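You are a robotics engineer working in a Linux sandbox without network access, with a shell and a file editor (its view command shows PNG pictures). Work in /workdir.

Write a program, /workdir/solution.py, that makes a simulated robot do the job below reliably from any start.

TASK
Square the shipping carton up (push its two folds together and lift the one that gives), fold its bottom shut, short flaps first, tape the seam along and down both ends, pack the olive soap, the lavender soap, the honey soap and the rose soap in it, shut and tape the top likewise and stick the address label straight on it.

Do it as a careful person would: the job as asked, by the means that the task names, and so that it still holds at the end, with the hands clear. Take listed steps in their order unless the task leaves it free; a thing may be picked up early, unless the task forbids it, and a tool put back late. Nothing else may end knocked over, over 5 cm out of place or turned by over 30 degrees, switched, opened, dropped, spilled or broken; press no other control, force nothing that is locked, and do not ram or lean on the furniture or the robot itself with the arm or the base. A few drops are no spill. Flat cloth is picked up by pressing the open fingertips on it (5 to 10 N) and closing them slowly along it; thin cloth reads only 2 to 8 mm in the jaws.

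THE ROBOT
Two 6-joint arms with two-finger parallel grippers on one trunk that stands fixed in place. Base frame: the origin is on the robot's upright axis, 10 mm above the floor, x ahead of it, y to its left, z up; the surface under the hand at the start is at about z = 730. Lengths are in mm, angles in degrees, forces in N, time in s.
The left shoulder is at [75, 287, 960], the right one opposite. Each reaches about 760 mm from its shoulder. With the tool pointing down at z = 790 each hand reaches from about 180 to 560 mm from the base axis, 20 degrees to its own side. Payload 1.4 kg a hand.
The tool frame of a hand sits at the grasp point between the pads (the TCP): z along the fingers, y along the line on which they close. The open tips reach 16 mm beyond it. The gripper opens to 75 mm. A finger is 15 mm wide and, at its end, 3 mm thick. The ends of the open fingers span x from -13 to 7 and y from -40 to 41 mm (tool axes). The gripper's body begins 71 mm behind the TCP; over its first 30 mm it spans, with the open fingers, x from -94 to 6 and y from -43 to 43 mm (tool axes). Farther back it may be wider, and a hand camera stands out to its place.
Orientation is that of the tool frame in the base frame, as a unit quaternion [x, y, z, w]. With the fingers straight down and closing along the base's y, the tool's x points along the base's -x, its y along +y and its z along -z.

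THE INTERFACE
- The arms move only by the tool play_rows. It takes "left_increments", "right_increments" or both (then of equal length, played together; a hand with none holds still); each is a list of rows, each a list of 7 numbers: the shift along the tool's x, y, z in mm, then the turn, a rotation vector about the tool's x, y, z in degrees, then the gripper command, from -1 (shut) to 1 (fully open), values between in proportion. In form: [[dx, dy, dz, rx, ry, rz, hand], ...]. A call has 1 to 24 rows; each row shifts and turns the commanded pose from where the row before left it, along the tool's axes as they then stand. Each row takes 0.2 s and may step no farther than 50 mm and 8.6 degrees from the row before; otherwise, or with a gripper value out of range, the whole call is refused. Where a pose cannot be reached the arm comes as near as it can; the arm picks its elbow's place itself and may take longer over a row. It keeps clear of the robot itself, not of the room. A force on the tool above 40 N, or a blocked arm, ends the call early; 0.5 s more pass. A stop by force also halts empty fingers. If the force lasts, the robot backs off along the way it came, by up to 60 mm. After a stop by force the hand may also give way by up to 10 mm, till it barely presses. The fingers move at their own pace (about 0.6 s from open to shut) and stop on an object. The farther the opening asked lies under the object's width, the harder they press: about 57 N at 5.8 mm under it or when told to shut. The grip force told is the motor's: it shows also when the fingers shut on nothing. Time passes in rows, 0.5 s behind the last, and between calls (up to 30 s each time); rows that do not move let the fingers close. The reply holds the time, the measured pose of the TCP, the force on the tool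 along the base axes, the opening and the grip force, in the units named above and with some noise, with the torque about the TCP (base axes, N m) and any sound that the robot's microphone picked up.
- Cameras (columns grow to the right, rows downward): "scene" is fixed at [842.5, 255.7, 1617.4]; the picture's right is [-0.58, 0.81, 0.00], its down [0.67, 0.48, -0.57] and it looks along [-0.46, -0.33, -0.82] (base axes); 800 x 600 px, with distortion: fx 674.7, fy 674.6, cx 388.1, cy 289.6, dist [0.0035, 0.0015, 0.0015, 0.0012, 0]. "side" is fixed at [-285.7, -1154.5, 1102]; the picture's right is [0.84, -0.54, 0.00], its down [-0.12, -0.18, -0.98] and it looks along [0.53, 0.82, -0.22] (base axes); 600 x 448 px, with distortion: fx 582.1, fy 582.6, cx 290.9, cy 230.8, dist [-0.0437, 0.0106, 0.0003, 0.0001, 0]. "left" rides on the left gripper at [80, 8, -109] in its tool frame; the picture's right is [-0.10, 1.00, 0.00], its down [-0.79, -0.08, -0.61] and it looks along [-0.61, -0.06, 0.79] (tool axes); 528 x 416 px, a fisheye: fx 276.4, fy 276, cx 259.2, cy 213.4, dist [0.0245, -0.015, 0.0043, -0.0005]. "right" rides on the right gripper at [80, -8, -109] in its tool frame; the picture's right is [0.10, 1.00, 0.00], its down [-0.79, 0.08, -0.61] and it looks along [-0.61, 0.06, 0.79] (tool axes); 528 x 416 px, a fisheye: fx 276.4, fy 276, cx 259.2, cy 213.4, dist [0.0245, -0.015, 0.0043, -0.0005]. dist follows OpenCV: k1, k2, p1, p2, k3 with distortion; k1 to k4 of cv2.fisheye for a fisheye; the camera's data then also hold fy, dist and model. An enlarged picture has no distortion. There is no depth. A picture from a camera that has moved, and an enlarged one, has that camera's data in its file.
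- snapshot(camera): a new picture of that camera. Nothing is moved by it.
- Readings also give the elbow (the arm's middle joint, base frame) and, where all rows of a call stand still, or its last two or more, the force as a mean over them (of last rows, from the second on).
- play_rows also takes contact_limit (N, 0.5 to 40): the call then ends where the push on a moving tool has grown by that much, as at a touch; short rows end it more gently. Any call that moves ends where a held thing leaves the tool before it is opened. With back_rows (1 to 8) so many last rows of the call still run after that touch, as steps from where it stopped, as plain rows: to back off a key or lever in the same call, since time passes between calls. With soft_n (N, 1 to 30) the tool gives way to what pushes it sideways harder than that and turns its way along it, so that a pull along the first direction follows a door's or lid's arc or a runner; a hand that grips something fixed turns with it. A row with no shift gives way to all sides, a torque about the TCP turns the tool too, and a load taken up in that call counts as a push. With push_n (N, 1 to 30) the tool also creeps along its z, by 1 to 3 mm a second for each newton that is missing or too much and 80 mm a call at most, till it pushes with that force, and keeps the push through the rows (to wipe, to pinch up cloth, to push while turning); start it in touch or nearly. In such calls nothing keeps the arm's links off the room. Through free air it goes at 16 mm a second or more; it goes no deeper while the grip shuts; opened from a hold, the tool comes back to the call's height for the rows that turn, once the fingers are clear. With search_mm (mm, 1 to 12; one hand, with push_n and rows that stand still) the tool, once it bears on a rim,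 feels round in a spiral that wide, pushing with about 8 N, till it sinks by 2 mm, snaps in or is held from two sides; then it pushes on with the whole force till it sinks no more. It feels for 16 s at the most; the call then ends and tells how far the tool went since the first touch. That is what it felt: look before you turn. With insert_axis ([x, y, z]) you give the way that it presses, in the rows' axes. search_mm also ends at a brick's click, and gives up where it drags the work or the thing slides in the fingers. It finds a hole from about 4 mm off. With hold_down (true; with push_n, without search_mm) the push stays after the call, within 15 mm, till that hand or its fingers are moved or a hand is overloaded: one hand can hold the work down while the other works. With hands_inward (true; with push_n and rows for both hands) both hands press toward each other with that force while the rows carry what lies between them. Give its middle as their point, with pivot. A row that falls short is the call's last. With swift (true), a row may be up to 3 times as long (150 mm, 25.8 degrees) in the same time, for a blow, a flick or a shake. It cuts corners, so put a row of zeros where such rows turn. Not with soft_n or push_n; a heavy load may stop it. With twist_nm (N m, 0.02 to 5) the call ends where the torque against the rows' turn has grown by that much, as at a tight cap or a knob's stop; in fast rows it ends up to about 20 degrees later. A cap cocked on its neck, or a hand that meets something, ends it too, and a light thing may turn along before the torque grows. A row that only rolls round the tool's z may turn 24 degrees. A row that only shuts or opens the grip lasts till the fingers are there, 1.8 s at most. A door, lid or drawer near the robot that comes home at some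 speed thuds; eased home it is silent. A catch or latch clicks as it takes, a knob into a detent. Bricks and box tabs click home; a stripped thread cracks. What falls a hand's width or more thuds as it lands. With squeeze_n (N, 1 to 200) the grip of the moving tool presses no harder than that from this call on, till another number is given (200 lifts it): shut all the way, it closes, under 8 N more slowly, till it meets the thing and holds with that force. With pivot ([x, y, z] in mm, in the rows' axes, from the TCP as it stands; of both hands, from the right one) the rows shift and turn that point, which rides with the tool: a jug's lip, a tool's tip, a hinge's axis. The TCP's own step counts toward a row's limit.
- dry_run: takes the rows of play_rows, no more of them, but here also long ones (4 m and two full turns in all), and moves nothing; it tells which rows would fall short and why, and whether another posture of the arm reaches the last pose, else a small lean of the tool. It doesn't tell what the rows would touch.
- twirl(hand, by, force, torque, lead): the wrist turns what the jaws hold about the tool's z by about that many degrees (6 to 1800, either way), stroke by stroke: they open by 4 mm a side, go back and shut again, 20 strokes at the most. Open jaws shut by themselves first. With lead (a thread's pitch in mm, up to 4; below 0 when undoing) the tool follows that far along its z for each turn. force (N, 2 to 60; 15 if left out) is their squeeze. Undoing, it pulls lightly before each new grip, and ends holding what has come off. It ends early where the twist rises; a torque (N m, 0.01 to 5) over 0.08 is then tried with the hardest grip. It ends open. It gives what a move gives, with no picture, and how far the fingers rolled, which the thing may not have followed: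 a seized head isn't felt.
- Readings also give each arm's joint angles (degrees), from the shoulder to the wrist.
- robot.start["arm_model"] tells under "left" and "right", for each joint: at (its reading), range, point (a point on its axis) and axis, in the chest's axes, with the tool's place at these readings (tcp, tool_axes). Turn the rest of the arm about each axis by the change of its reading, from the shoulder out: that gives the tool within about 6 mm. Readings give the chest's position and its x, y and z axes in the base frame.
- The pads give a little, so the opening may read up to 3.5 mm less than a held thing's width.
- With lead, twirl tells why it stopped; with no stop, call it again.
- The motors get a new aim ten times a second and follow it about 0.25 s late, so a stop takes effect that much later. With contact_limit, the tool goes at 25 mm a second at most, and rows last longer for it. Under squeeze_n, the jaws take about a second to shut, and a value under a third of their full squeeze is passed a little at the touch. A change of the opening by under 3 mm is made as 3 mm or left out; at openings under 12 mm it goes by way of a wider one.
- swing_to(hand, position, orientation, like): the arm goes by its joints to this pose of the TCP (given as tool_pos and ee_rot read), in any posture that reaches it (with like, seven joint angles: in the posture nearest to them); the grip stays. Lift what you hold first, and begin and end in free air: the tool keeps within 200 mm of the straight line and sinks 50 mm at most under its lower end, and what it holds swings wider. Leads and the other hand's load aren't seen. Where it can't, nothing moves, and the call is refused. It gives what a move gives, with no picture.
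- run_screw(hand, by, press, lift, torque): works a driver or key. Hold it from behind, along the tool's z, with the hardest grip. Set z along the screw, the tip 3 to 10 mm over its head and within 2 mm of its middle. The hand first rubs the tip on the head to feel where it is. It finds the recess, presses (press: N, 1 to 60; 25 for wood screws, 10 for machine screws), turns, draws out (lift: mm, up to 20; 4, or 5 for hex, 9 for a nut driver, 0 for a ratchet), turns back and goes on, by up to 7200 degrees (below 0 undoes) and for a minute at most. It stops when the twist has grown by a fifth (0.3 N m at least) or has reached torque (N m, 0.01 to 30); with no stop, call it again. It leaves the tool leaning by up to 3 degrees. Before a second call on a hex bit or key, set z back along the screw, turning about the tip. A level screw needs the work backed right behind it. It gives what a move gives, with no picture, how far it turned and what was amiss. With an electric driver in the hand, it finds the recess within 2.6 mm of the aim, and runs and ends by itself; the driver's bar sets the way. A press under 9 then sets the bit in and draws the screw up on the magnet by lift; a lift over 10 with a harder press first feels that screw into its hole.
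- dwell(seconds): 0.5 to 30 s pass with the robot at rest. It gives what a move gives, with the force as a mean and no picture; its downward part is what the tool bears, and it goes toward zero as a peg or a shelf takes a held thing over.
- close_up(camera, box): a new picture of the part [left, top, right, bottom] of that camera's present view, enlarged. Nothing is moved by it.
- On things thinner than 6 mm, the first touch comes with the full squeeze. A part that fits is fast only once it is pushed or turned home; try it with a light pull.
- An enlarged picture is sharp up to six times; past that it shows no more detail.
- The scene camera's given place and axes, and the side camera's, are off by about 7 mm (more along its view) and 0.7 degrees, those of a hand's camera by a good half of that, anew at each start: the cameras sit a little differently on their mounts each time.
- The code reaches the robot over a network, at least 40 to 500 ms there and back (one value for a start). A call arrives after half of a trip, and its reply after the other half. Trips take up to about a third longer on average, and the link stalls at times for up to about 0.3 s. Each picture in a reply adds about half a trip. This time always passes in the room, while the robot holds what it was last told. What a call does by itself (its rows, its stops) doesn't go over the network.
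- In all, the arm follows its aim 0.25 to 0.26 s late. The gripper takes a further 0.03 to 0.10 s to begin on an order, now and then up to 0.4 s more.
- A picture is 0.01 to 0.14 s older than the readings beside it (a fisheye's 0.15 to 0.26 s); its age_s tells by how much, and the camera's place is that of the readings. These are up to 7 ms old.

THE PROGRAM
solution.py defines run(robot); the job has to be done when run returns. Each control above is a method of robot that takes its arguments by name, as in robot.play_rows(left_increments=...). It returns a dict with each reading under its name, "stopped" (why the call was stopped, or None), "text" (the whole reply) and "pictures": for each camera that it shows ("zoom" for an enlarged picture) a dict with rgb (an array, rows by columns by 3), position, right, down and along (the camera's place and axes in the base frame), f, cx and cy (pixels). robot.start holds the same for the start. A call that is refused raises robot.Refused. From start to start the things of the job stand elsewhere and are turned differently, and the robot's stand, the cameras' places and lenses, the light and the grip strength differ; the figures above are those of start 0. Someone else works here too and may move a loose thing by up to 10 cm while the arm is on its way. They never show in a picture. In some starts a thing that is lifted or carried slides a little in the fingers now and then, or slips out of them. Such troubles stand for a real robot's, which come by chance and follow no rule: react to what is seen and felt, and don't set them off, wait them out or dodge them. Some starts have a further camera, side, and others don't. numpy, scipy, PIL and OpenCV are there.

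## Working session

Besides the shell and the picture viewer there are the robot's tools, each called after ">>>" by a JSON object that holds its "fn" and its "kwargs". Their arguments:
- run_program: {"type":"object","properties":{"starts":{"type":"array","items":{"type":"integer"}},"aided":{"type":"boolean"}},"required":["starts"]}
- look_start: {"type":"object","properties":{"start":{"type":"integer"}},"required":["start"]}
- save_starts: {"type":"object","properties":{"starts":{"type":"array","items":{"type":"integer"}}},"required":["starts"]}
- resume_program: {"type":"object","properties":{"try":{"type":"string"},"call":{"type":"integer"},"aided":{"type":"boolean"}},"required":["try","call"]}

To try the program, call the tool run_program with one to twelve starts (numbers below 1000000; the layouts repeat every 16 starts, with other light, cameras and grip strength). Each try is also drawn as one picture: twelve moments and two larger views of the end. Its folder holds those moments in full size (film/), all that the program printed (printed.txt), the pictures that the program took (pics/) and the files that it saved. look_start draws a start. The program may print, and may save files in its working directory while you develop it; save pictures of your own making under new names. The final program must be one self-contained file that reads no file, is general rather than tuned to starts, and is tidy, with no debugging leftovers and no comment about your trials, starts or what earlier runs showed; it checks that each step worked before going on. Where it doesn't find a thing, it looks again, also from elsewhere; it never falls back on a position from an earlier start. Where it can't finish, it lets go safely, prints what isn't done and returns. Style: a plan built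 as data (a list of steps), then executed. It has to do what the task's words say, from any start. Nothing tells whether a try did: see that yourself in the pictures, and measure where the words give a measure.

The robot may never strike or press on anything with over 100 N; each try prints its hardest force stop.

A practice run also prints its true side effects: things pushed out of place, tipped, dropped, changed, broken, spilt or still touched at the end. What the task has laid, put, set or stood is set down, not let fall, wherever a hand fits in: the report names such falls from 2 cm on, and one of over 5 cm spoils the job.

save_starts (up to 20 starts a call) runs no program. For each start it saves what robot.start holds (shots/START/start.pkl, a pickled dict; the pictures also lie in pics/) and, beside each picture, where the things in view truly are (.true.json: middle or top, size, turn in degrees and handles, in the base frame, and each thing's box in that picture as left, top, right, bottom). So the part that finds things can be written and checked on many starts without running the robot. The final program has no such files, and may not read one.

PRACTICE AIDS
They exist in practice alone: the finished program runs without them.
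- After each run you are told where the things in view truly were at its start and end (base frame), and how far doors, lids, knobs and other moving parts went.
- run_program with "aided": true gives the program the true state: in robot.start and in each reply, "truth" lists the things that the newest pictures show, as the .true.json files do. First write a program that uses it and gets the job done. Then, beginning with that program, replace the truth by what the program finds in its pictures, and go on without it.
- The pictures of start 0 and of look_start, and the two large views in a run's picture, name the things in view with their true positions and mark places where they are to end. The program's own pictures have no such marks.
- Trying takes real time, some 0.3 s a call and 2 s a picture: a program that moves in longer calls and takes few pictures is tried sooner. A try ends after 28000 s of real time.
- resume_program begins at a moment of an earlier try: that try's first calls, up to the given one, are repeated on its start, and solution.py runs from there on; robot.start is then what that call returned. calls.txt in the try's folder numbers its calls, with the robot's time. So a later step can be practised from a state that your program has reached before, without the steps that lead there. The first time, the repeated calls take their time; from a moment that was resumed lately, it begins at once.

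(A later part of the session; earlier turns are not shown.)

```bash
cd /workdir && ls && cat dev/exp.py
```

```text
__pycache__
dev
pics
runs
shots
solution.py
src
start0
def run(robot):
    rig,spy,d=load(robot,'017_start7/up'); L,R=rig['left'],rig['right']; true_things(rig); off=globals().get('OFFLINE')
    B=pose((393,-60,733),rotv(Z*-84)); H=166.5; A=[0,0,0,0]; prod=lambda *a:list(itertools.product(*a))
    def upd(): rig.things['carton']=carton_solids(B,H,A)
    upd(); rig.grip({'left':0}); rig.move({'left':shift(-20,0,0)@L.pose},speed=60); B=shift(-20,0,0)@B; unpinch(rig,'left'); tr(rig,'free','left')
    if not off: B=box_frame(spy)
    upd(); ready(rig,'left'); B1=pose((420,-100,733),rotv(Z*-78)); h='right'
    OP=np.r_[46,46,np.full(6,4),np.linspace(14,46,7)]
    def take(h,P,M=np.eye(4)):
        rig[h].opening=46; rig.travel(h,M@P[0]); rig.move({h:M@P[1]},speed=80); rig.move({h:M@P[1]},opening=20); rig.move({h:M@P[2]},speed=30,opening=0)
    for k in (0,2):
        S=carton_solids(B1,H,A); F=flap_frame(B1,k,H); more=[S[j+1] for j in range(4) if j!=k and not A[j]]
        op=[(r,r*p,r*t,r*u,f) for r,p,t,u,f in prod((1,-1),(0,15,30),(-15,-30,0),(0,-15),(0,))]
        P=ch(rig,h,[bend_path(F,r,p,t,f,52)+bear_path(F,r,p,t,u,52,108) for r,p,t,u,f in op],OP,more=more,names=op); r=op[ch.i][0]
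        take(h,P,B@inv(B1)); rig.move({h:P[2]},speed=70); B=B1; rig.move({h:P[3:8]},spin=30); R.opening=14; rig.move({h:P[8:]},spin=30,opening=46); tr(rig,'down',h)
        op=[(r,r*p,r*t,l) for p,t,l in prod((40,30),(0,-10,-20),(0,))]
        P=ch(rig,h,[crease_path(F,*a) for a in op],vec(66,66,50,22),more=more,names=op)
        rig.move({h:[shift(0,0,65)@R.goal,P[0]]},opening=66); rig.move({h:P[1]},speed=60); rig.move({h:P[2]},speed=40,opening=50); rig.move({h:P[3]},speed=12,opening=21,squeeze_n=25); rig.rest(1.5); see(rig,'creased',h)
        rig.move({h:P[2]},speed=20,opening=55,squeeze_n=200); rig.move({h:[P[1],P[0],shift(0,0,45)@P[0]]},speed=100,opening=66); A[k]=92; tr(rig,'off',h)
        if not off: B=box_frame(spy)
        upd()
    ready(rig,h); keep(rig,'short',B=B)
    h='left'; S=carton_solids(B1,H,A); F=flap_frame(B1,1,H); op=prod((1,-1),(-65,-80),(30,40,20),(0,20))
    P=ch(rig,h,[bend_path(F,*a,42) for a in op],OP[:8],more=[S[4]],names=op); a=op[ch.i]
    take(h,P,B@inv(B1)); rig.move({h:P[2:]},speed=70,spin=30); B=B1; A[1]=42; upd(); see(rig,'far 42',h)
    N=flap_frame(B,3,H); op=prod((1,-1),(-20,-45,-70),(0,15,30),(-20,-35))
    Q=ch(rig,'right',[push_path(N,*b,np.linspace(-25,90,12)) for b in op],names=op); R.opening=0; rig.travel('right',Q[0]); rig.move({'right':Q[1:]},speed=60); see(rig,'near')
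    rig.move({h:[on_flap(F,*a[:3],b,b,4) for b in (50,58)]},spin=30); L.opening=14; P=bear_path(F,*a[:3],a[2],58,90); rig.move({h:P},spin=30,opening=46)
    rig.move({h:P[-1]},push={h:(vec(0,0,-14),TIP)}); rig.move({'right':shift(-30,0,60)@R.goal}); A=[90]*4; upd(); see(rig,'held',h); keep(rig,'held',B=B)
```

```bash
cd /workdir && cat src/a_kin.py src/ab_room.py
```

```text
import math
import numpy as np
import cv2
from scipy.spatial.transform import Rotation
from scipy.optimize import least_squares
from scipy.sparse.csgraph import dijkstra

X, Y, Z = np.eye(3)
SIDES = ("left", "right")
OTHER = {"left": "right", "right": "left"}


def vec(*a):
    return np.array(a, float)


def unit(v):
    v = np.asarray(v, float)
    return v / np.linalg.norm(v)


def rotv(v):
    """Rotation matrix of a rotation vector in degrees."""
    return cv2.Rodrigues(np.radians(np.asarray(v, float)))[0]


def logr(R):
    return Rotation.from_matrix(R).as_rotvec(degrees=True)


def pose(p=(0, 0, 0), R=None):
    T = np.eye(4)
    T[:3, 3] = p
    if R is not None:
        T[:3, :3] = R
    return T


def shift(x=0.0, y=0.0, z=0.0):
    return pose((x, y, z))


def turn(axis, angle, about=(0, 0, 0)):
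    R = rotv(np.asarray(axis, float) * angle)
    return pose(about - R @ np.asarray(about, float), R)


def inv(T):
    return pose(-T[:3, :3].T @ T[:3, 3], T[:3, :3].T)


def apply(T, p):
    return np.asarray(p, float) @ T[:3, :3].T + T[:3, 3]


def axes(z, y):
    """Tool axes with the fingers along z that close as nearly as can be along y."""
    z = unit(z)
    x = unit(np.cross(y, z))
    return np.column_stack([x, np.cross(z, x), z])


def blend(A, B, s):
    R = A[:3, :3] @ rotv(s * logr(A[:3, :3].T @ B[:3, :3]))
    return pose(A[:3, 3] + s * (B[:3, 3] - A[:3, 3]), R)


def apart(A, B):
    """Distance and angle between two poses."""
    return np.linalg.norm(A[:3, 3] - B[:3, 3]), np.linalg.norm(logr(A[:3, :3].T @ B[:3, :3]))


def wrap(a, period=360.0):
    return (a + period / 2) % period - period / 2


def heading(v):
    return math.degrees(math.atan2(v[1], v[0]))


def sn(angle):
    return math.sin(math.radians(angle))


def cs(angle):
    return math.cos(math.radians(angle))


def level(angle):
    return vec(cs(angle), sn(angle), 0)


def down(yaw=0.0):
    return axes(-Z, level(yaw + 90))


TIP = (0, 0, 16)


def touching(p, R, own=TIP):
    """The tool pose with these axes that has one of the tool's own points at p."""
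    return pose(p - R @ vec(*own), R)


ARM_BASE = {"left": vec(60, 300, 960), "right": vec(60, -300, 960)}
LINKS = np.array([[20, 0, 0], [0, 0, 264], [-60, 0, 245], [0, 0, 74], [0, 0, 0], [44, 0, 166.3]], float)
JOINT_AXES = np.array([Z, Y, Y, Y, -X, Z])
JOINT_LOW = vec(-148, -88, 2, -88, -88, -118)
JOINT_HIGH = vec(148, 118, 175, 88, 88, 118)


def joints_read(side, reading):
    q = reading[side + "_joint angles"]
    s = 1 if side == "right" else -1
    return vec(s * q[0], q[1], q[3], q[4], s * (90 - q[5]), s * q[6])


def joints_told(side, q):
    s = 1 if side == "right" else -1
    return [float(v) for v in (s * q[0], q[1], 0, q[2], q[3], 90 - s * q[4], s * q[5])]


def hinge(axis, angles):
    """Rotation matrices about one axis, for an array of angles in degrees."""
    a = np.radians(angles)[..., None, None]
    K = np.array([[0, -axis[2], axis[1]], [axis[2], 0, -axis[0]], [-axis[1], axis[0], 0]])
    return np.eye(3) + np.sin(a) * K + (1 - np.cos(a)) * (K @ K)


def chain(side, q):
    """Frames at the six joints (after their turn) and at the tool, for one or many sets of joint angles."""
    q = np.asarray(q, float)
    frames = np.tile(np.eye(4), (7, *q.shape[:-1], 1, 1))
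    p, R = ARM_BASE[side], np.eye(3)
    for j in range(7):
        if j < 6:
            R = R @ hinge(JOINT_AXES[j], q[..., j])
        frames[j, ..., :3, :3], frames[j, ..., :3, 3] = R, p
        p = p + R @ LINKS[min(j, 5)]
    return frames


def forward(side, q):
    return chain(side, q)[6]


def inverse(side, T):
    """Joint angles for one or many tool poses, and how far they stay inside their ranges (negative: out of reach)."""
    R = T[..., :3, :3]
    w = T[..., :3, 3] - R @ LINKS[5] - ARM_BASE[side]
    q1 = np.degrees(np.arctan2(w[..., 1], w[..., 0]))
    R = hinge(Z, -q1) @ R
    q5 = np.degrees(np.arcsin(np.clip(R[..., 1, 2], -1, 1)))
    pitch = (np.arctan2(R[..., 0, 2], R[..., 2, 2]) + 0.5) % (2 * np.pi) - 0.5
    r = np.hypot(w[..., 0], w[..., 1]) - 20 - 74 * np.sin(pitch)
    h = w[..., 2] - 74 * np.cos(pitch)
    d, a, b = np.hypot(r, h), 264.0, math.hypot(245, 60)
    bend = np.arccos(np.clip((d * d - a * a - b * b) / (2 * a * b), -1, 1))
    q2 = np.degrees(np.arctan2(r, h) - np.arctan2(b * np.sin(bend), a + b * np.cos(bend)))
    q3 = np.degrees(bend + math.atan2(60, 245))
    pitch = np.degrees(pitch)
    R = hinge(X, q5) @ hinge(Y, -pitch) @ R
    q = np.stack([q1, q2, q3, pitch - q2 - q3, q5, np.degrees(np.arctan2(R[..., 1, 0], R[..., 0, 0]))], axis=-1)
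    return q, np.minimum(np.minimum(q - JOINT_LOW, JOINT_HIGH - q).min(-1), (a + b - d - 8) / 2)


LINK_MASS = vec(0.15, 1.47, 0.98, 0.47, 0.40, 0.75)
LINK_MIDDLE = np.array([[10, 0, 0], [0, 0, 132], [-54, 0, 122], [0, 0, 55], [-35, 0, 3], [0, 0, 75]], float)
JOINT_GIVE = vec(0, 0.1, 0.1, 0.4, 0.4, 0.4)


def sag(side, q):
    """Degrees by which the joints yield to the arm's weight, unseen by the motors."""
    frames = chain(side, q)
    middles = np.array([apply(T, m) for T, m in zip(frames, LINK_MIDDLE)])
    torque = np.zeros(6)
    for j in range(6):
        arm = LINK_MASS[j:] @ (middles[j:] - frames[j][:3, 3])
        torque[j] = 9.81e-3 * vec(-arm[1], arm[0], 0) @ frames[j][:3, :3] @ JOINT_AXES[j]
    return JOINT_GIVE * torque


JOINT_STIFFNESS = vec(260, 200, 280, 8.5, 9, 8)


def lean(side, T, force, at):
    """The pose to ask for so that the soft joints leave the tool at T, exerting a force at one of its points."""
    q = inverse(side, T)[0]
    frames = chain(side, q)[:6]
    turning = np.einsum("jab,jb->ja", frames[:, :3, :3], JOINT_AXES)
    torque = np.cross(turning, apply(T, at) - frames[:, :3, 3]) @ force / 1000
    return forward(side, np.clip(q + np.degrees(torque / JOINT_STIFFNESS), JOINT_LOW, JOINT_HIGH))


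# ---------------------------------------------------------------- keeping clear

class Trouble(Exception):
    """A step did not come out as it should."""


def block(place, low, high):
    """A solid box, given by two opposite corners in the axes of a pose."""
    low, high = vec(*low), vec(*high)
    return inv(place @ pose((low + high) / 2)), np.abs(high - low) / 2


BEAM = block(np.eye(4), (-100, -440, 700), (140, 440, 895))
NO_LOAD = np.zeros((0, 4))
FINGER = np.array([(6, 3, 16), (-6, 3, 16), (6, 6, 0), (-19, 6, 0), (6, 12, -16), (-14, 12, -16), (-34, 12, -16),
                   (7, 20, -33), (-20, 20, -33), (-52, 20, -33), (8, 28, -50), (-18, 28, -50), (-44, 28, -50),
                   (-72, 26, -44), (-94, 28, -52)], float)  # x, thickness, z
FINGERS = np.array([(x, s * y, z, 0) for x, thickness, z in FINGER for y in (0, thickness) for s in (-1, 1)])
PALM = np.array([(x, y, z, 0) for x in (-94, -68, -42, -16, 9) for y in (-43, 43) for z in (-68, -87)]
                + [(-44, 0, z, 30) for z in (-105, -135, -170)] + [(x, 0, -123, 9) for x in (5, 25, 45, 65)]
                + [(-78, 0, -90, 18), (-5, 0, -75, 14), (86, 0, -121, 22)], float)  # balls: x, y, z, radius
ARM = [(1, (0, 0, 90, 40)), (1, (0, 0, 180, 40)), (2, (0, 0, 0, 55)), (2, (-60, 0, 40, 40)), (2, (-60, 0, 95, 35)),
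       (2, (-60, 0, 145, 35)), (2, (-60, 0, 195, 35)), (3, (0, 30, 0, 38)), (3, (0, -30, 0, 38)),
       (3, (-62, 0, 74, 40)), (3, (-62, 0, 50, 38))]  # joint, ball
FIST = np.array([(0, 0, 0, 25), (-20, 0, -35, 42), (-20, 0, -70, 50), (-65, 0, -70, 50), (-44, 0, -120, 35),
                 (-44, 0, -165, 35), (35, 0, -123, 15), (86, 0, -121, 22)], float)


def placed(side, q, own):
    """Centres and radii of the arm's balls and of those that ride with the tool, at one or many postures."""
    frames = chain(side, q)
    tool = own[..., :3] @ np.swapaxes(frames[6][..., :3, :3], -1, -2) + frames[6][..., None, :3, 3]
    arm = np.stack([frames[j][..., :3, :3] @ ball[:3] + frames[j][..., :3, 3] for j, ball in ARM], axis=-2)
    return np.concatenate([tool, arm], axis=-2), np.r_[own.reshape(-1, *own.shape[-2:])[0, :, 3], [ball[3] for _, ball in ARM]]


def bulk(side, q, load=NO_LOAD):
    return placed(side, q, np.vstack([FIST, load]))


def distance(points, solids):
    """How far points lie outside the nearest of the solids (negative: inside)."""
    least = np.full(np.shape(points)[:-1], 999.0)
    for inside, half in solids:
        d = np.abs(apply(inside, points)) - half
        least = np.minimum(least, np.linalg.norm(np.maximum(d, 0), axis=-1) + np.minimum(d.max(-1), 0))
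    return least


class Room:
    """The obstacles round one arm."""

    def __init__(self, table, solids, other=None):
        self.table, self.solids, self.other = table, solids, other

    def clearance(self, side, q, opening=0.0, load=NO_LOAD):
        own = np.vstack([FINGERS, PALM, load])
        spread = np.zeros(own.shape)
        spread[:len(FINGERS), 1] = np.resize((-0.5, 0.5), len(FINGERS))
        points, radii = placed(side, q, own + np.multiply.outer(opening, spread))
        least = (distance(points, self.solids) - radii).min(-1)
        # The table's height is known better than the rest, and the fingertips may touch it.
        least = np.minimum(least, 3 * (points[..., 16:, 2] - radii[16:] - self.table).min(-1))
        if self.other is not None:
            points, radii = bulk(side, q, load)
            gaps = np.linalg.norm(points[..., None, :] - self.other[0], axis=-1) - self.other[1] - radii[:, None]
            least = np.minimum(least, gaps.min((-1, -2)))
        return least

    def ease(self, side, paths, opening=0.0, load=NO_LOAD):
        """A mark for each path, from its least clearance and joint margin; one over zero can be gone."""
        q, margin = inverse(side, np.asarray(paths))
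        marks = 1.5 * margin.min(-1)
        fit = marks > 0
        if fit.any():
            both = np.stack([marks[fit], self.clearance(side, q[fit], opening, load).min(-1)])
            marks[fit] = np.minimum(both, 25).min(0) + 0.02 * np.minimum(both, 50).sum(0)
        return marks

    def choose(self, side, paths, what, opening=0.0, load=NO_LOAD, dislike=0.0):
        """The easiest of some paths."""
        marks = self.ease(side, paths, opening, load)
        if marks.max() < 1:
            raise Trouble(f"the {side} hand has no clear way to {what}")
        return np.asarray(paths)[np.where(marks < 1, -999, marks - dislike).argmax()]

    def route(self, side, start, end, opening, load):
        """Poses to go through by the joints, from one pose to another."""
        ends = [start, end]
        near = [shift(0, 0, up) @ T @ shift(0, 0, -back) for T in ends for up, back in
                ((0, 60), (0, 130), (70, 0), (150, 0), (240, 0), (100, 80))]
        q, margin = inverse(side, np.array(ends + near))
        high = [(a, *rest) for a in (q[0, 0], q[1, 0], 0) for rest in ((-5, 85, 55, 0, 0), (-25, 115, 45, 0, 0))]
        raised = [np.clip(a - lift, JOINT_LOW + 5, JOINT_HIGH - 5) for a in q[:2]
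                  for lift in (vec(0, 15, 0, 0, 0, 0), vec(0, 35, 0, 0, 0, 0))]
        nodes = np.vstack([q[:2], q[2:][margin[2:] > 5], high, raised])
        wanted = min(25, self.clearance(side, q[:2], opening, load).min() - 1)
        costs = np.abs((nodes[:, None] - nodes) * (1.5, 1.5, 1, 1, 1, 1)).max(-1) + 8
        least = np.full(costs.shape, np.nan)
        while True:
            before = dijkstra(costs, indices=0, return_predecessors=True)[1]
            way = [1]
            while way[0] != 0:
                way.insert(0, before[way[0]])
            untried = [(a, b) for a, b in zip(way, way[1:]) if np.isnan(least[a, b])]
            if not untried:
                break
            for a, b in untried:
                steps = np.linspace(nodes[a], nodes[b], int(costs[a, b] / 2))
                least[a, b] = self.clearance(side, steps, opening, load).min()
                costs[a, b] += 20 * max(0, wanted - least[a, b]) + 1000 * (least[a, b] < min(wanted, 2) - 3)
        if least[way[:-1], way[1:]].min() < min(wanted, 2) - 3:
            raise Trouble(f"the {side} hand finds no clear way")
        return forward(side, nodes[way[1:]])
```

```bash
cd /workdir && cat src/b_rig.py src/f_flaps.py src/g_tape.py dev/help.py dev/base.py dev/mk.sh dev/last.sh
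```

```text
# ---------------------------------------------------------------- the robot

def camera_pose(picture):
    R = np.column_stack([picture["right"], picture["down"], picture["along"]])
    return pose(picture["position"], Rotation.from_matrix(R).as_matrix())


class View:
    """A picture together with the place and lens of its camera."""

    def __init__(self, picture, place):
        self.rgb = np.ascontiguousarray(picture["rgb"])
        self.place = place
        self.focal = vec(picture["f"], picture.get("fy", picture["f"]))
        self.centre = vec(picture["cx"], picture["cy"])
        self.fisheye = picture.get("model") == "fisheye"
        self.dist = picture.get("dist")

    def stretch(self, t):
        k = self.dist
        return 1 + t**2 * (k[0] + t**2 * (k[1] + t**2 * (k[2] + t**2 * k[3])))

    def project(self, points):
        p = apply(inv(self.place), points)
        if self.fisheye:
            r = np.maximum(np.hypot(p[..., 0], p[..., 1]), 1e-9)
            t = np.minimum(np.arctan2(r, p[..., 2]), 1.7)
            scale = t * self.stretch(t) / r
        else:
            scale = 1 / np.maximum(p[..., 2], 1.0)
        return p[..., :2] * scale[..., None] * self.focal + self.centre

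    def own_rays(self, pixels):
        a = (np.asarray(pixels, float) - self.centre) / self.focal
        r = np.maximum(np.linalg.norm(a, axis=-1, keepdims=True), 1e-9)
        t = np.arctan(r)
        if self.fisheye:
            for _ in range(8):
                t = r / self.stretch(t)
        return np.concatenate([a / r * np.sin(t), np.cos(t)], axis=-1)

    def rays(self, pixels):
        return self.own_rays(pixels) @ self.place[:3, :3].T

    def on_level(self, pixels, z):
        d = self.rays(pixels)
        return self.place[:3, 3] + d * (z - self.place[2, 3]) / np.minimum(d[..., 2:], -1e-3)

    def sample(self, points, image=None):
        """Colours (or another layer's values) seen at a 2-D array of points; zero outside the picture."""
        uv = self.project(points).astype(np.float32)
        return cv2.remap(self.rgb if image is None else image, uv[..., 0], uv[..., 1], cv2.INTER_LINEAR)


class Hand:
    """One arm: what it was last told, and how its true pose differs from the motors' readings."""

    def __init__(self, side, reading):
        self.side = side
        self.offsets = np.zeros(6)
        self.mount = None
        self.mount_error = np.eye(4)
        self.note(reading)
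        self.aim = self.read
        self.pressing_at = None
        self.opening = self.width
        self.load = NO_LOAD

    def note(self, reading):
        side = self.side
        self.joints = joints_read(side, reading)
        self.read = forward(side, self.joints)
        self.read[:3, 3] = reading[side + "_tool_pos"]
        self.force = vec(*reading.get(side + "_mean force", reading[side + "_wrist_force"]))
        self.moment = vec(*reading[side + "_moment"])
        self.width = reading[side + "_gripper_width"]

    def to_true(self, T):
        q = inverse(self.side, T)[0] + self.offsets
        return forward(self.side, q + sag(self.side, q))

    def to_read(self, T):
        q = inverse(self.side, T)[0]
        return forward(self.side, np.clip(q - sag(self.side, q) - self.offsets, JOINT_LOW + 0.5, JOINT_HIGH - 0.5))

    @property
    def pose(self):
        return self.to_true(self.read)

    @property
    def goal(self):
        return self.to_true(self.aim) if self.pressing_at is None else self.pressing_at


class Rig:
    """Moves the hands through true poses, round what is known to stand on the table, and takes pictures."""

    def __init__(self, robot):
        self.robot = robot
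        self.hands = {side: Hand(side, robot.start) for side in SIDES}
        self.reply = robot.start
        self.table = 740.0
        self.things = {}

    def __getitem__(self, side):
        return self.hands[side]

    def note(self, reply):
        self.reply = reply
        for hand in self.hands.values():
            hand.note(reply)

    def solids(self, *without):
        return [BEAM] + [solid for name, own in self.things.items() if name not in without for solid in own]

    def room(self, side, *without, more=()):
        """What one hand has to keep clear of: the table, the things on it and the other arm."""
        other = self[OTHER[side]]
        return Room(self.table, self.solids(*without) + list(more), bulk(other.side, other.joints, other.load))

    def move(self, paths, speed=150.0, spin=40.0, push=None, opening=None, **options):
        """Take each hand through its poses (mm and degrees a second), exerting the forces in push on the way
        and coming gradually to a new opening.

        Tells why it stopped early, if so."""
        paths = {side: np.reshape(path, (-1, 4, 4)) for side, path in paths.items()}
        for side, path in paths.items():
            self[side].pressing_at = None
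            if push and side in push:
                self[side].pressing_at = path[-1]
                forces, at = push[side]
                paths[side] = [lean(side, T, F, at) for T, F in zip(path, np.broadcast_to(forces, (len(path), 3)))]
        aims = {side: [self[side].aim] for side in paths}
        for k in range(max(map(len, paths.values()))):
            legs = {side: (aims[side][-1], self[side].to_read(path[min(k, len(path) - 1)]))
                    for side, path in paths.items()}
            spans = np.array([apart(*leg) for leg in legs.values()])
            n = max(1, math.ceil((spans / (0.2 * min(speed, 240), 0.2 * min(spin, 42))).max()))
            for side, leg in legs.items():
                aims[side] += [blend(*leg, (i + 1) / n) for i in range(n)]
        n = len(aims[side]) - 1
        change = {side: 0 if opening is None else (opening - self[side].opening) / n for side in paths}
        for first in range(0, n, 24):
            parts = {side: aims[side][first:first + 25] for side in paths}
            rows = {side + "_increments": [self.row(side, A, B, change[side]) for A, B in zip(part, part[1:])]
                    for side, part in parts.items()}
            self.note(self.robot.play_rows(**rows, **options))
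            stopped = self.reply["stopped"]
            for side, part in parts.items():
                hand = self[side]
                if not stopped:
                    hand.aim = part[-1]
                else:
                    hand.aim = self.nearest(part, hand.read) if "contact_limit" in options else hand.read
                    hand.pressing_at = None
            if stopped:
                return stopped
        return None

    def row(self, side, A, B, wider=0.0):
        step = inv(A) @ B
        self[side].opening += wider
        grip = np.clip(self[side].opening / 37.5 - 1, -1, 1)
        return [float(v) for v in (*step[:3, 3], *logr(step[:3, :3]), grip)]

    @staticmethod
    def nearest(part, T):
        between = [blend(A, B, s) for A, B in zip(part, part[1:]) for s in np.linspace(0, 1, 12)]
        return min(between, key=lambda A: sum(apart(A, T)))

    def swing(self, goals, **options):
        """Go through the poses by the joints."""
        stages = {side: inverse(side, np.array([self[side].goal, *np.reshape(T, (-1, 4, 4))]))[0]
                  for side, T in goals.items()}
        paths = {side: [] for side in goals}
        for k in range(min(map(len, stages.values())) - 1):
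            n, worst = 1, 1.0
            while worst >= 1:
                n = math.ceil(n * worst)
                legs = {side: forward(side, np.linspace(q[k], q[k + 1], n + 1)) for side, q in stages.items()}
                worst = max((vec(*apart(A, B)) / (45, 8)).max() for leg in legs.values() for A, B in zip(leg, leg[1:]))
            for side, leg in legs.items():
                paths[side] += list(leg[1:])
        return self.move(paths, **{"speed": 240, "spin": 42, **options})

    def travel(self, side, T, *without, **options):
        """Go to a pose by a way that is clear."""
        hand = self[side]
        way = self.room(side, *without).route(side, hand.goal, T, max(hand.opening, hand.width), hand.load)
        return self.swing({side: way}, **options)

    def ease_off(self, *sides):
        self.move({side: self[side].goal for side in sides}, speed=80)

    def grip(self, openings, squeeze=200):
        for side, opening in openings.items():
            self[side].opening = opening
        rows = {side + "_increments": [self.row(side, np.eye(4), np.eye(4))] * 2 for side in openings}
        self.note(self.robot.play_rows(**rows, squeeze_n=squeeze))

    def rest(self, seconds=0.5):
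        self.note(self.robot.dwell(seconds=seconds))

    def look(self, side, box=None):
        if box is None:
            picture = self.robot.snapshot(camera=side)["pictures"][side]
        else:
            picture = self.robot.close_up(camera=side, box=[int(v) for v in box])["pictures"]["zoom"]
        hand = self[side]
        read = camera_pose(picture) @ inv(hand.mount)
        view = View(picture, hand.to_true(read) @ hand.mount @ hand.mount_error)
        view.side, view.read = side, read
        return view


# ---------------------------------------------------------------- the standing carton and its flaps
# Its frame lies on the table under its middle, x along the seam. Flaps 0 to 3 stand at +x, +y, -x and -y.

def flap_frame(box, k, rim):
    """The middle of a flap's crease, x inward and z up; rim is the height of the long flaps' creases."""
    return box @ turn(Z, 180 + 90 * k) @ (shift(-75, 0, rim) if k % 2 else shift(-110, 0, rim - 4))


def carton_solids(box, rim, angles):
    return [block(box, (-114, -79, 0), (114, 79, rim))] + [
        block(flap_frame(box, k, rim) @ turn(Y, angle), (-6, -half, 0), (2, half, 75))
        for k, (angle, half) in enumerate(zip(angles, (72, 107) * 2))]


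def on_flap(flap, roll, place, tilt, angle, lean_in, opening, reach=52):
    """The tool with its outer fingertip on the outer face of a flap that is folded to an angle."""
    R = flap[:3, :3] @ rotv(Y * lean_in) @ rotv(X * tilt) @ axes(-Z, roll * X)
    return touching(apply(flap @ turn(Y, angle), (-4, place, reach)), R, (0, -roll * opening / 2, 16))


def bend_path(flap, roll, place, tilt, first, bent):
    """Take an upright flap by its faces and turn it about its crease, which does not shove the light carton aside."""
    astride = flap @ turn(Y, first, (-2, 0, 62)) @ inv(flap) @ on_flap(flap, roll, place, tilt, 0, 0, 4)
    return [astride @ shift(0, 0, -45), astride] + [
        on_flap(flap, roll, place, tilt, a, a, 4) for a in np.linspace(first, bent, 6)]


def bear_path(flap, roll, place, tilt, last_tilt, bent, end):
    """Open and right the hand, while its outer fingertip bears the bent flap on down."""
    return [on_flap(flap, roll, place, *stage) for stage in np.linspace((tilt, bent + 3, bent, 14), (last_tilt, end, 0, 46), 7)]


def push_path(flap, roll, place, tilt, lean_in, angles):
    """Push a flap over with the shut fingertips."""
    poses = [on_flap(flap, roll, place, tilt, a, min(lean_in, 100 - a), -4, 58) for a in angles]
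    return [shift(0, 0, 40) @ poses[0]] + poses


def crease_path(flap, roll, place, tilt, lean_in):
    """Come down astride a folded flap and its wall, and press the two together."""
    R = flap[:3, :3] @ rotv(Y * lean_in) @ rotv(X * tilt) @ axes(-Z, roll * X)
    return [touching(apply(flap, (x, place, z)), R) for x, z in ((22, 50), (22, -8), (16, -26), (6, -26))]


# ---------------------------------------------------------------- the tape gun
# Its frame lies on the table under the handle's middle, x toward the roller.

ROLLER = vec(221, -39, 29)
ROLLER_RADIUS = 12.5
GUN_BALLS = np.array([(x, 0, 29, 20) for x in (-60, -25, 10, 45)] + [(195, -20, 29, 32)]
                     + [(114.5 + 30 * cs(a), 22.5 + 30 * sn(a), 29, 36) for a in range(0, 360, 60)])


def gun_grasp(tilt):
    """The tool's pose in the gun's frame."""
    return pose((32, 0, 25), rotv(Y * -tilt) @ axes(-Z, -Y))


def gun_at(box, x, z, pitch):
    """The gun with its roller's middle over the seam, set to be drawn toward -x; at pitch 0 its handle is upright."""
    return box @ touching(vec(x, 0, z), rotv(Y * -pitch) @ axes(-Y, X), ROLLER)

import itertools
def pinch(rig,h,P):
    rig[h].opening=40; rig.travel(h,P[0]); rig.move({h:P[1]},speed=80); rig.grip({h:0})
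def unpinch(rig,h):
    rig.grip({h:30}); rig.move({h:rig[h].goal@shift(0,0,-50)})
def fold(rig,h,P):
    rig[h].opening=0; rig.travel(h,P[0]); rig.move({h:P[1:8]},speed=60); see(rig,'half',h); rig.move({h:P[8:]},speed=60)
def see(rig,t,h=SIDES): rig.rest(); show(rig,t,h); rig.robot.zoom('scene',(400,-90,910),450); rig.robot.carton()
def ready(rig,h): rig.travel(h,survey_pose(h,(0,-10,110,65,0,0)))
def ch(rig,h,P,o=0,more=(),names=None):
    m=rig.room(h,'carton',more=more).ease(h,P,o); i=np.where(m<1,m-99,m-np.linspace(0,3,len(P))).argmax(); log('  choose',i,names[i] if names else '',round(m[i],1),(m>1).sum(),'of',len(m)); ch.i=i; assert m[i]>0
    return np.array(P[i])
def tr(rig,t='',h=SIDES):
    show(rig,t,h)
    if not globals().get('OFFLINE'): rig.robot.close_up(camera='scene',box=[100,100,500,400]); rig.robot.carton()

import pickle, time, os, sys, traceback
np.set_printoptions(precision=1, suppress=True, linewidth=200)
_LOG = open('log.txt', 'w') if not os.environ.get('OFFLINE') else sys.stdout
def log(*a):
    print(*a, file=_LOG); _LOG.flush()

class Spy:
    """dev wrapper: counts calls, keeps truth, saves debug pictures"""
    def __init__(s, robot):
        s.r=robot; s.start=robot.start; s.Refused=robot.Refused; s.n=0; s.T={}; s.k=0; s.cams={}; s.see(robot.start)
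    def see(s,r):
        for t in r.get('truth',[]): s.T[t['name'].replace('shipping carton','').strip() or 'front wall']=dict(t,n=s.n)
    def __getattr__(s,name):
        def call(**kw):
            s.n+=1; r=getattr(s.r,name)(**kw); s.see(r)
            if name in('play_rows','dwell'):
                extra=[l for l in r['text'].split('\n') if not l.startswith(('left_','right_','chest','time_s','left joints','right joints','stops so far'))]
                if extra: log(f'  [{s.n}]',' / '.join(extra).replace('the force on the tool changed by as much as was asked','touch').split('; the commanded pose')[0][:150])
            return r
        return call
    def zoom(s, cam, p, size, tag=''):
        if cam not in s.cams: s.cams[cam] = s.start['pictures'][cam] if cam in s.start['pictures'] else s.snapshot(camera=cam)['pictures'][cam]
        c = s.cams[cam]; d = np.asarray(p) - c['position']; z = d @ c['along']
        u, v = c['cx'] + c['f'] * (d @ c['right'])/z, c['cy'] + c['f'] * (d @ c['down'])/z; r = c['f'] * size / z / 2
        H,W=c['rgb'].shape[:2]; r=min(r,W/2-2); u=np.clip(u,r,W-r); v=np.clip(v,.75*r,H-.75*r)
        s.save(s.close_up(camera=cam,box=[int(a) for a in (u - r, v - .75 * r, u + r, v + .75 * r)])['pictures']['zoom']['rgb'],cam+'_'+tag)
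    def save(s,rgb,tag):
        cv2.imwrite(f'{s.k:03d}_{tag}.png',rgb[...,::-1]); s.k+=1
    def carton(s, tag=''):
        f=s.T.get('front wall',{}); g=lambda n:f"{s.T[n]['now']:.0f}" if n in s.T and s.T[n]['n']>=s.n-1 else '?'
        log('  T',tag, *([I(f['centre']), f['yaw'], f['tilt']] if f.get('n',-9)>=s.n-1 else []),'W',g('left wall'),g('back wall'),*[e[0]+' '+','.join(g(f'{k} {e} flap') for k in ('left','right','front','back')) for e in ('bottom','top')])
def I(v): return ','.join(str(int(round(a))) for a in v)
def show(rig,tag,hs=SIDES):
    log(f'[{rig.robot.n}]',tag,*[f"|{h[0]} {I(rig[h].pose[:3,3])} e{I(rig[h].read[:3,3]-rig[h].aim[:3,3])} {apart(rig[h].read,rig[h].aim)[1]:.0f}d F{I(rig[h].force)} M{I(rig[h].moment*100)} w{rig[h].width}" for h in ([hs] if isinstance(hs,str) else hs)])
def keep(rig,name,**more):
    rig.rest()
    pickle.dump(dict(hands={h:vars(rig[h]) for h in SIDES},table=rig.table,things=rig.things,T=rig.robot.T,cams=rig.robot.cams,n=rig.robot.n,**more),open(name+'.pkl','wb')); log('KEPT',name,'at call',rig.robot.n)
def load(robot,path):
    d=pickle.load(open('/workdir/runs/'+path+'.pkl','rb')); spy=Spy(robot); spy.T={**d['T'],**spy.T}; spy.n=d['n']; spy.cams=d['cams']; rig=Rig(spy)
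    for h in SIDES: vars(rig[h]).update(d['hands'][h])
    rig.table=d.get('table',733); rig.things=d.get('things',{})
    return rig,spy,d
tip=touching
def true_things(rig):
    for n,t in rig.robot.T.items():
        if 'soap' in n or 'feeder' in n:
            s=vec(*t['size'])/2; rig.things[n]=[block(pose(t['centre'],rotv(Z*t['yaw'])),-s,s)]
def box_frame(spy,zt=733):
    f=spy.T['front wall']; c=(vec(*spy.T['left wall']['centre'])+spy.T['right wall']['centre'])/2
    return pose((c[0],c[1],zt),rotv(Z*f['yaw']))
#!/bin/bash
cd /workdir; cat $(LC_ALL=C ls src/*.py) dev/base.py dev/help.py "$@" > solution.py; python3 -m py_compile solution.py; cat $(LC_ALL=C ls src/*.py) > dev/lib.py
#!/bin/bash
# usage: last.sh [cols width] : prints log of last run and makes montage dev/m.png of saved pictures
cd /workdir; D=$(ls -d runs/* | sort -t/ -k2 -n | tail -1); echo $D; cut -c1-260 $D/log.txt
if [ -n "$1" ]; then python3 dev/mont.py dev/m.png $1 $2 $(ls $D/[0-9]*${3}*.png); fi
```

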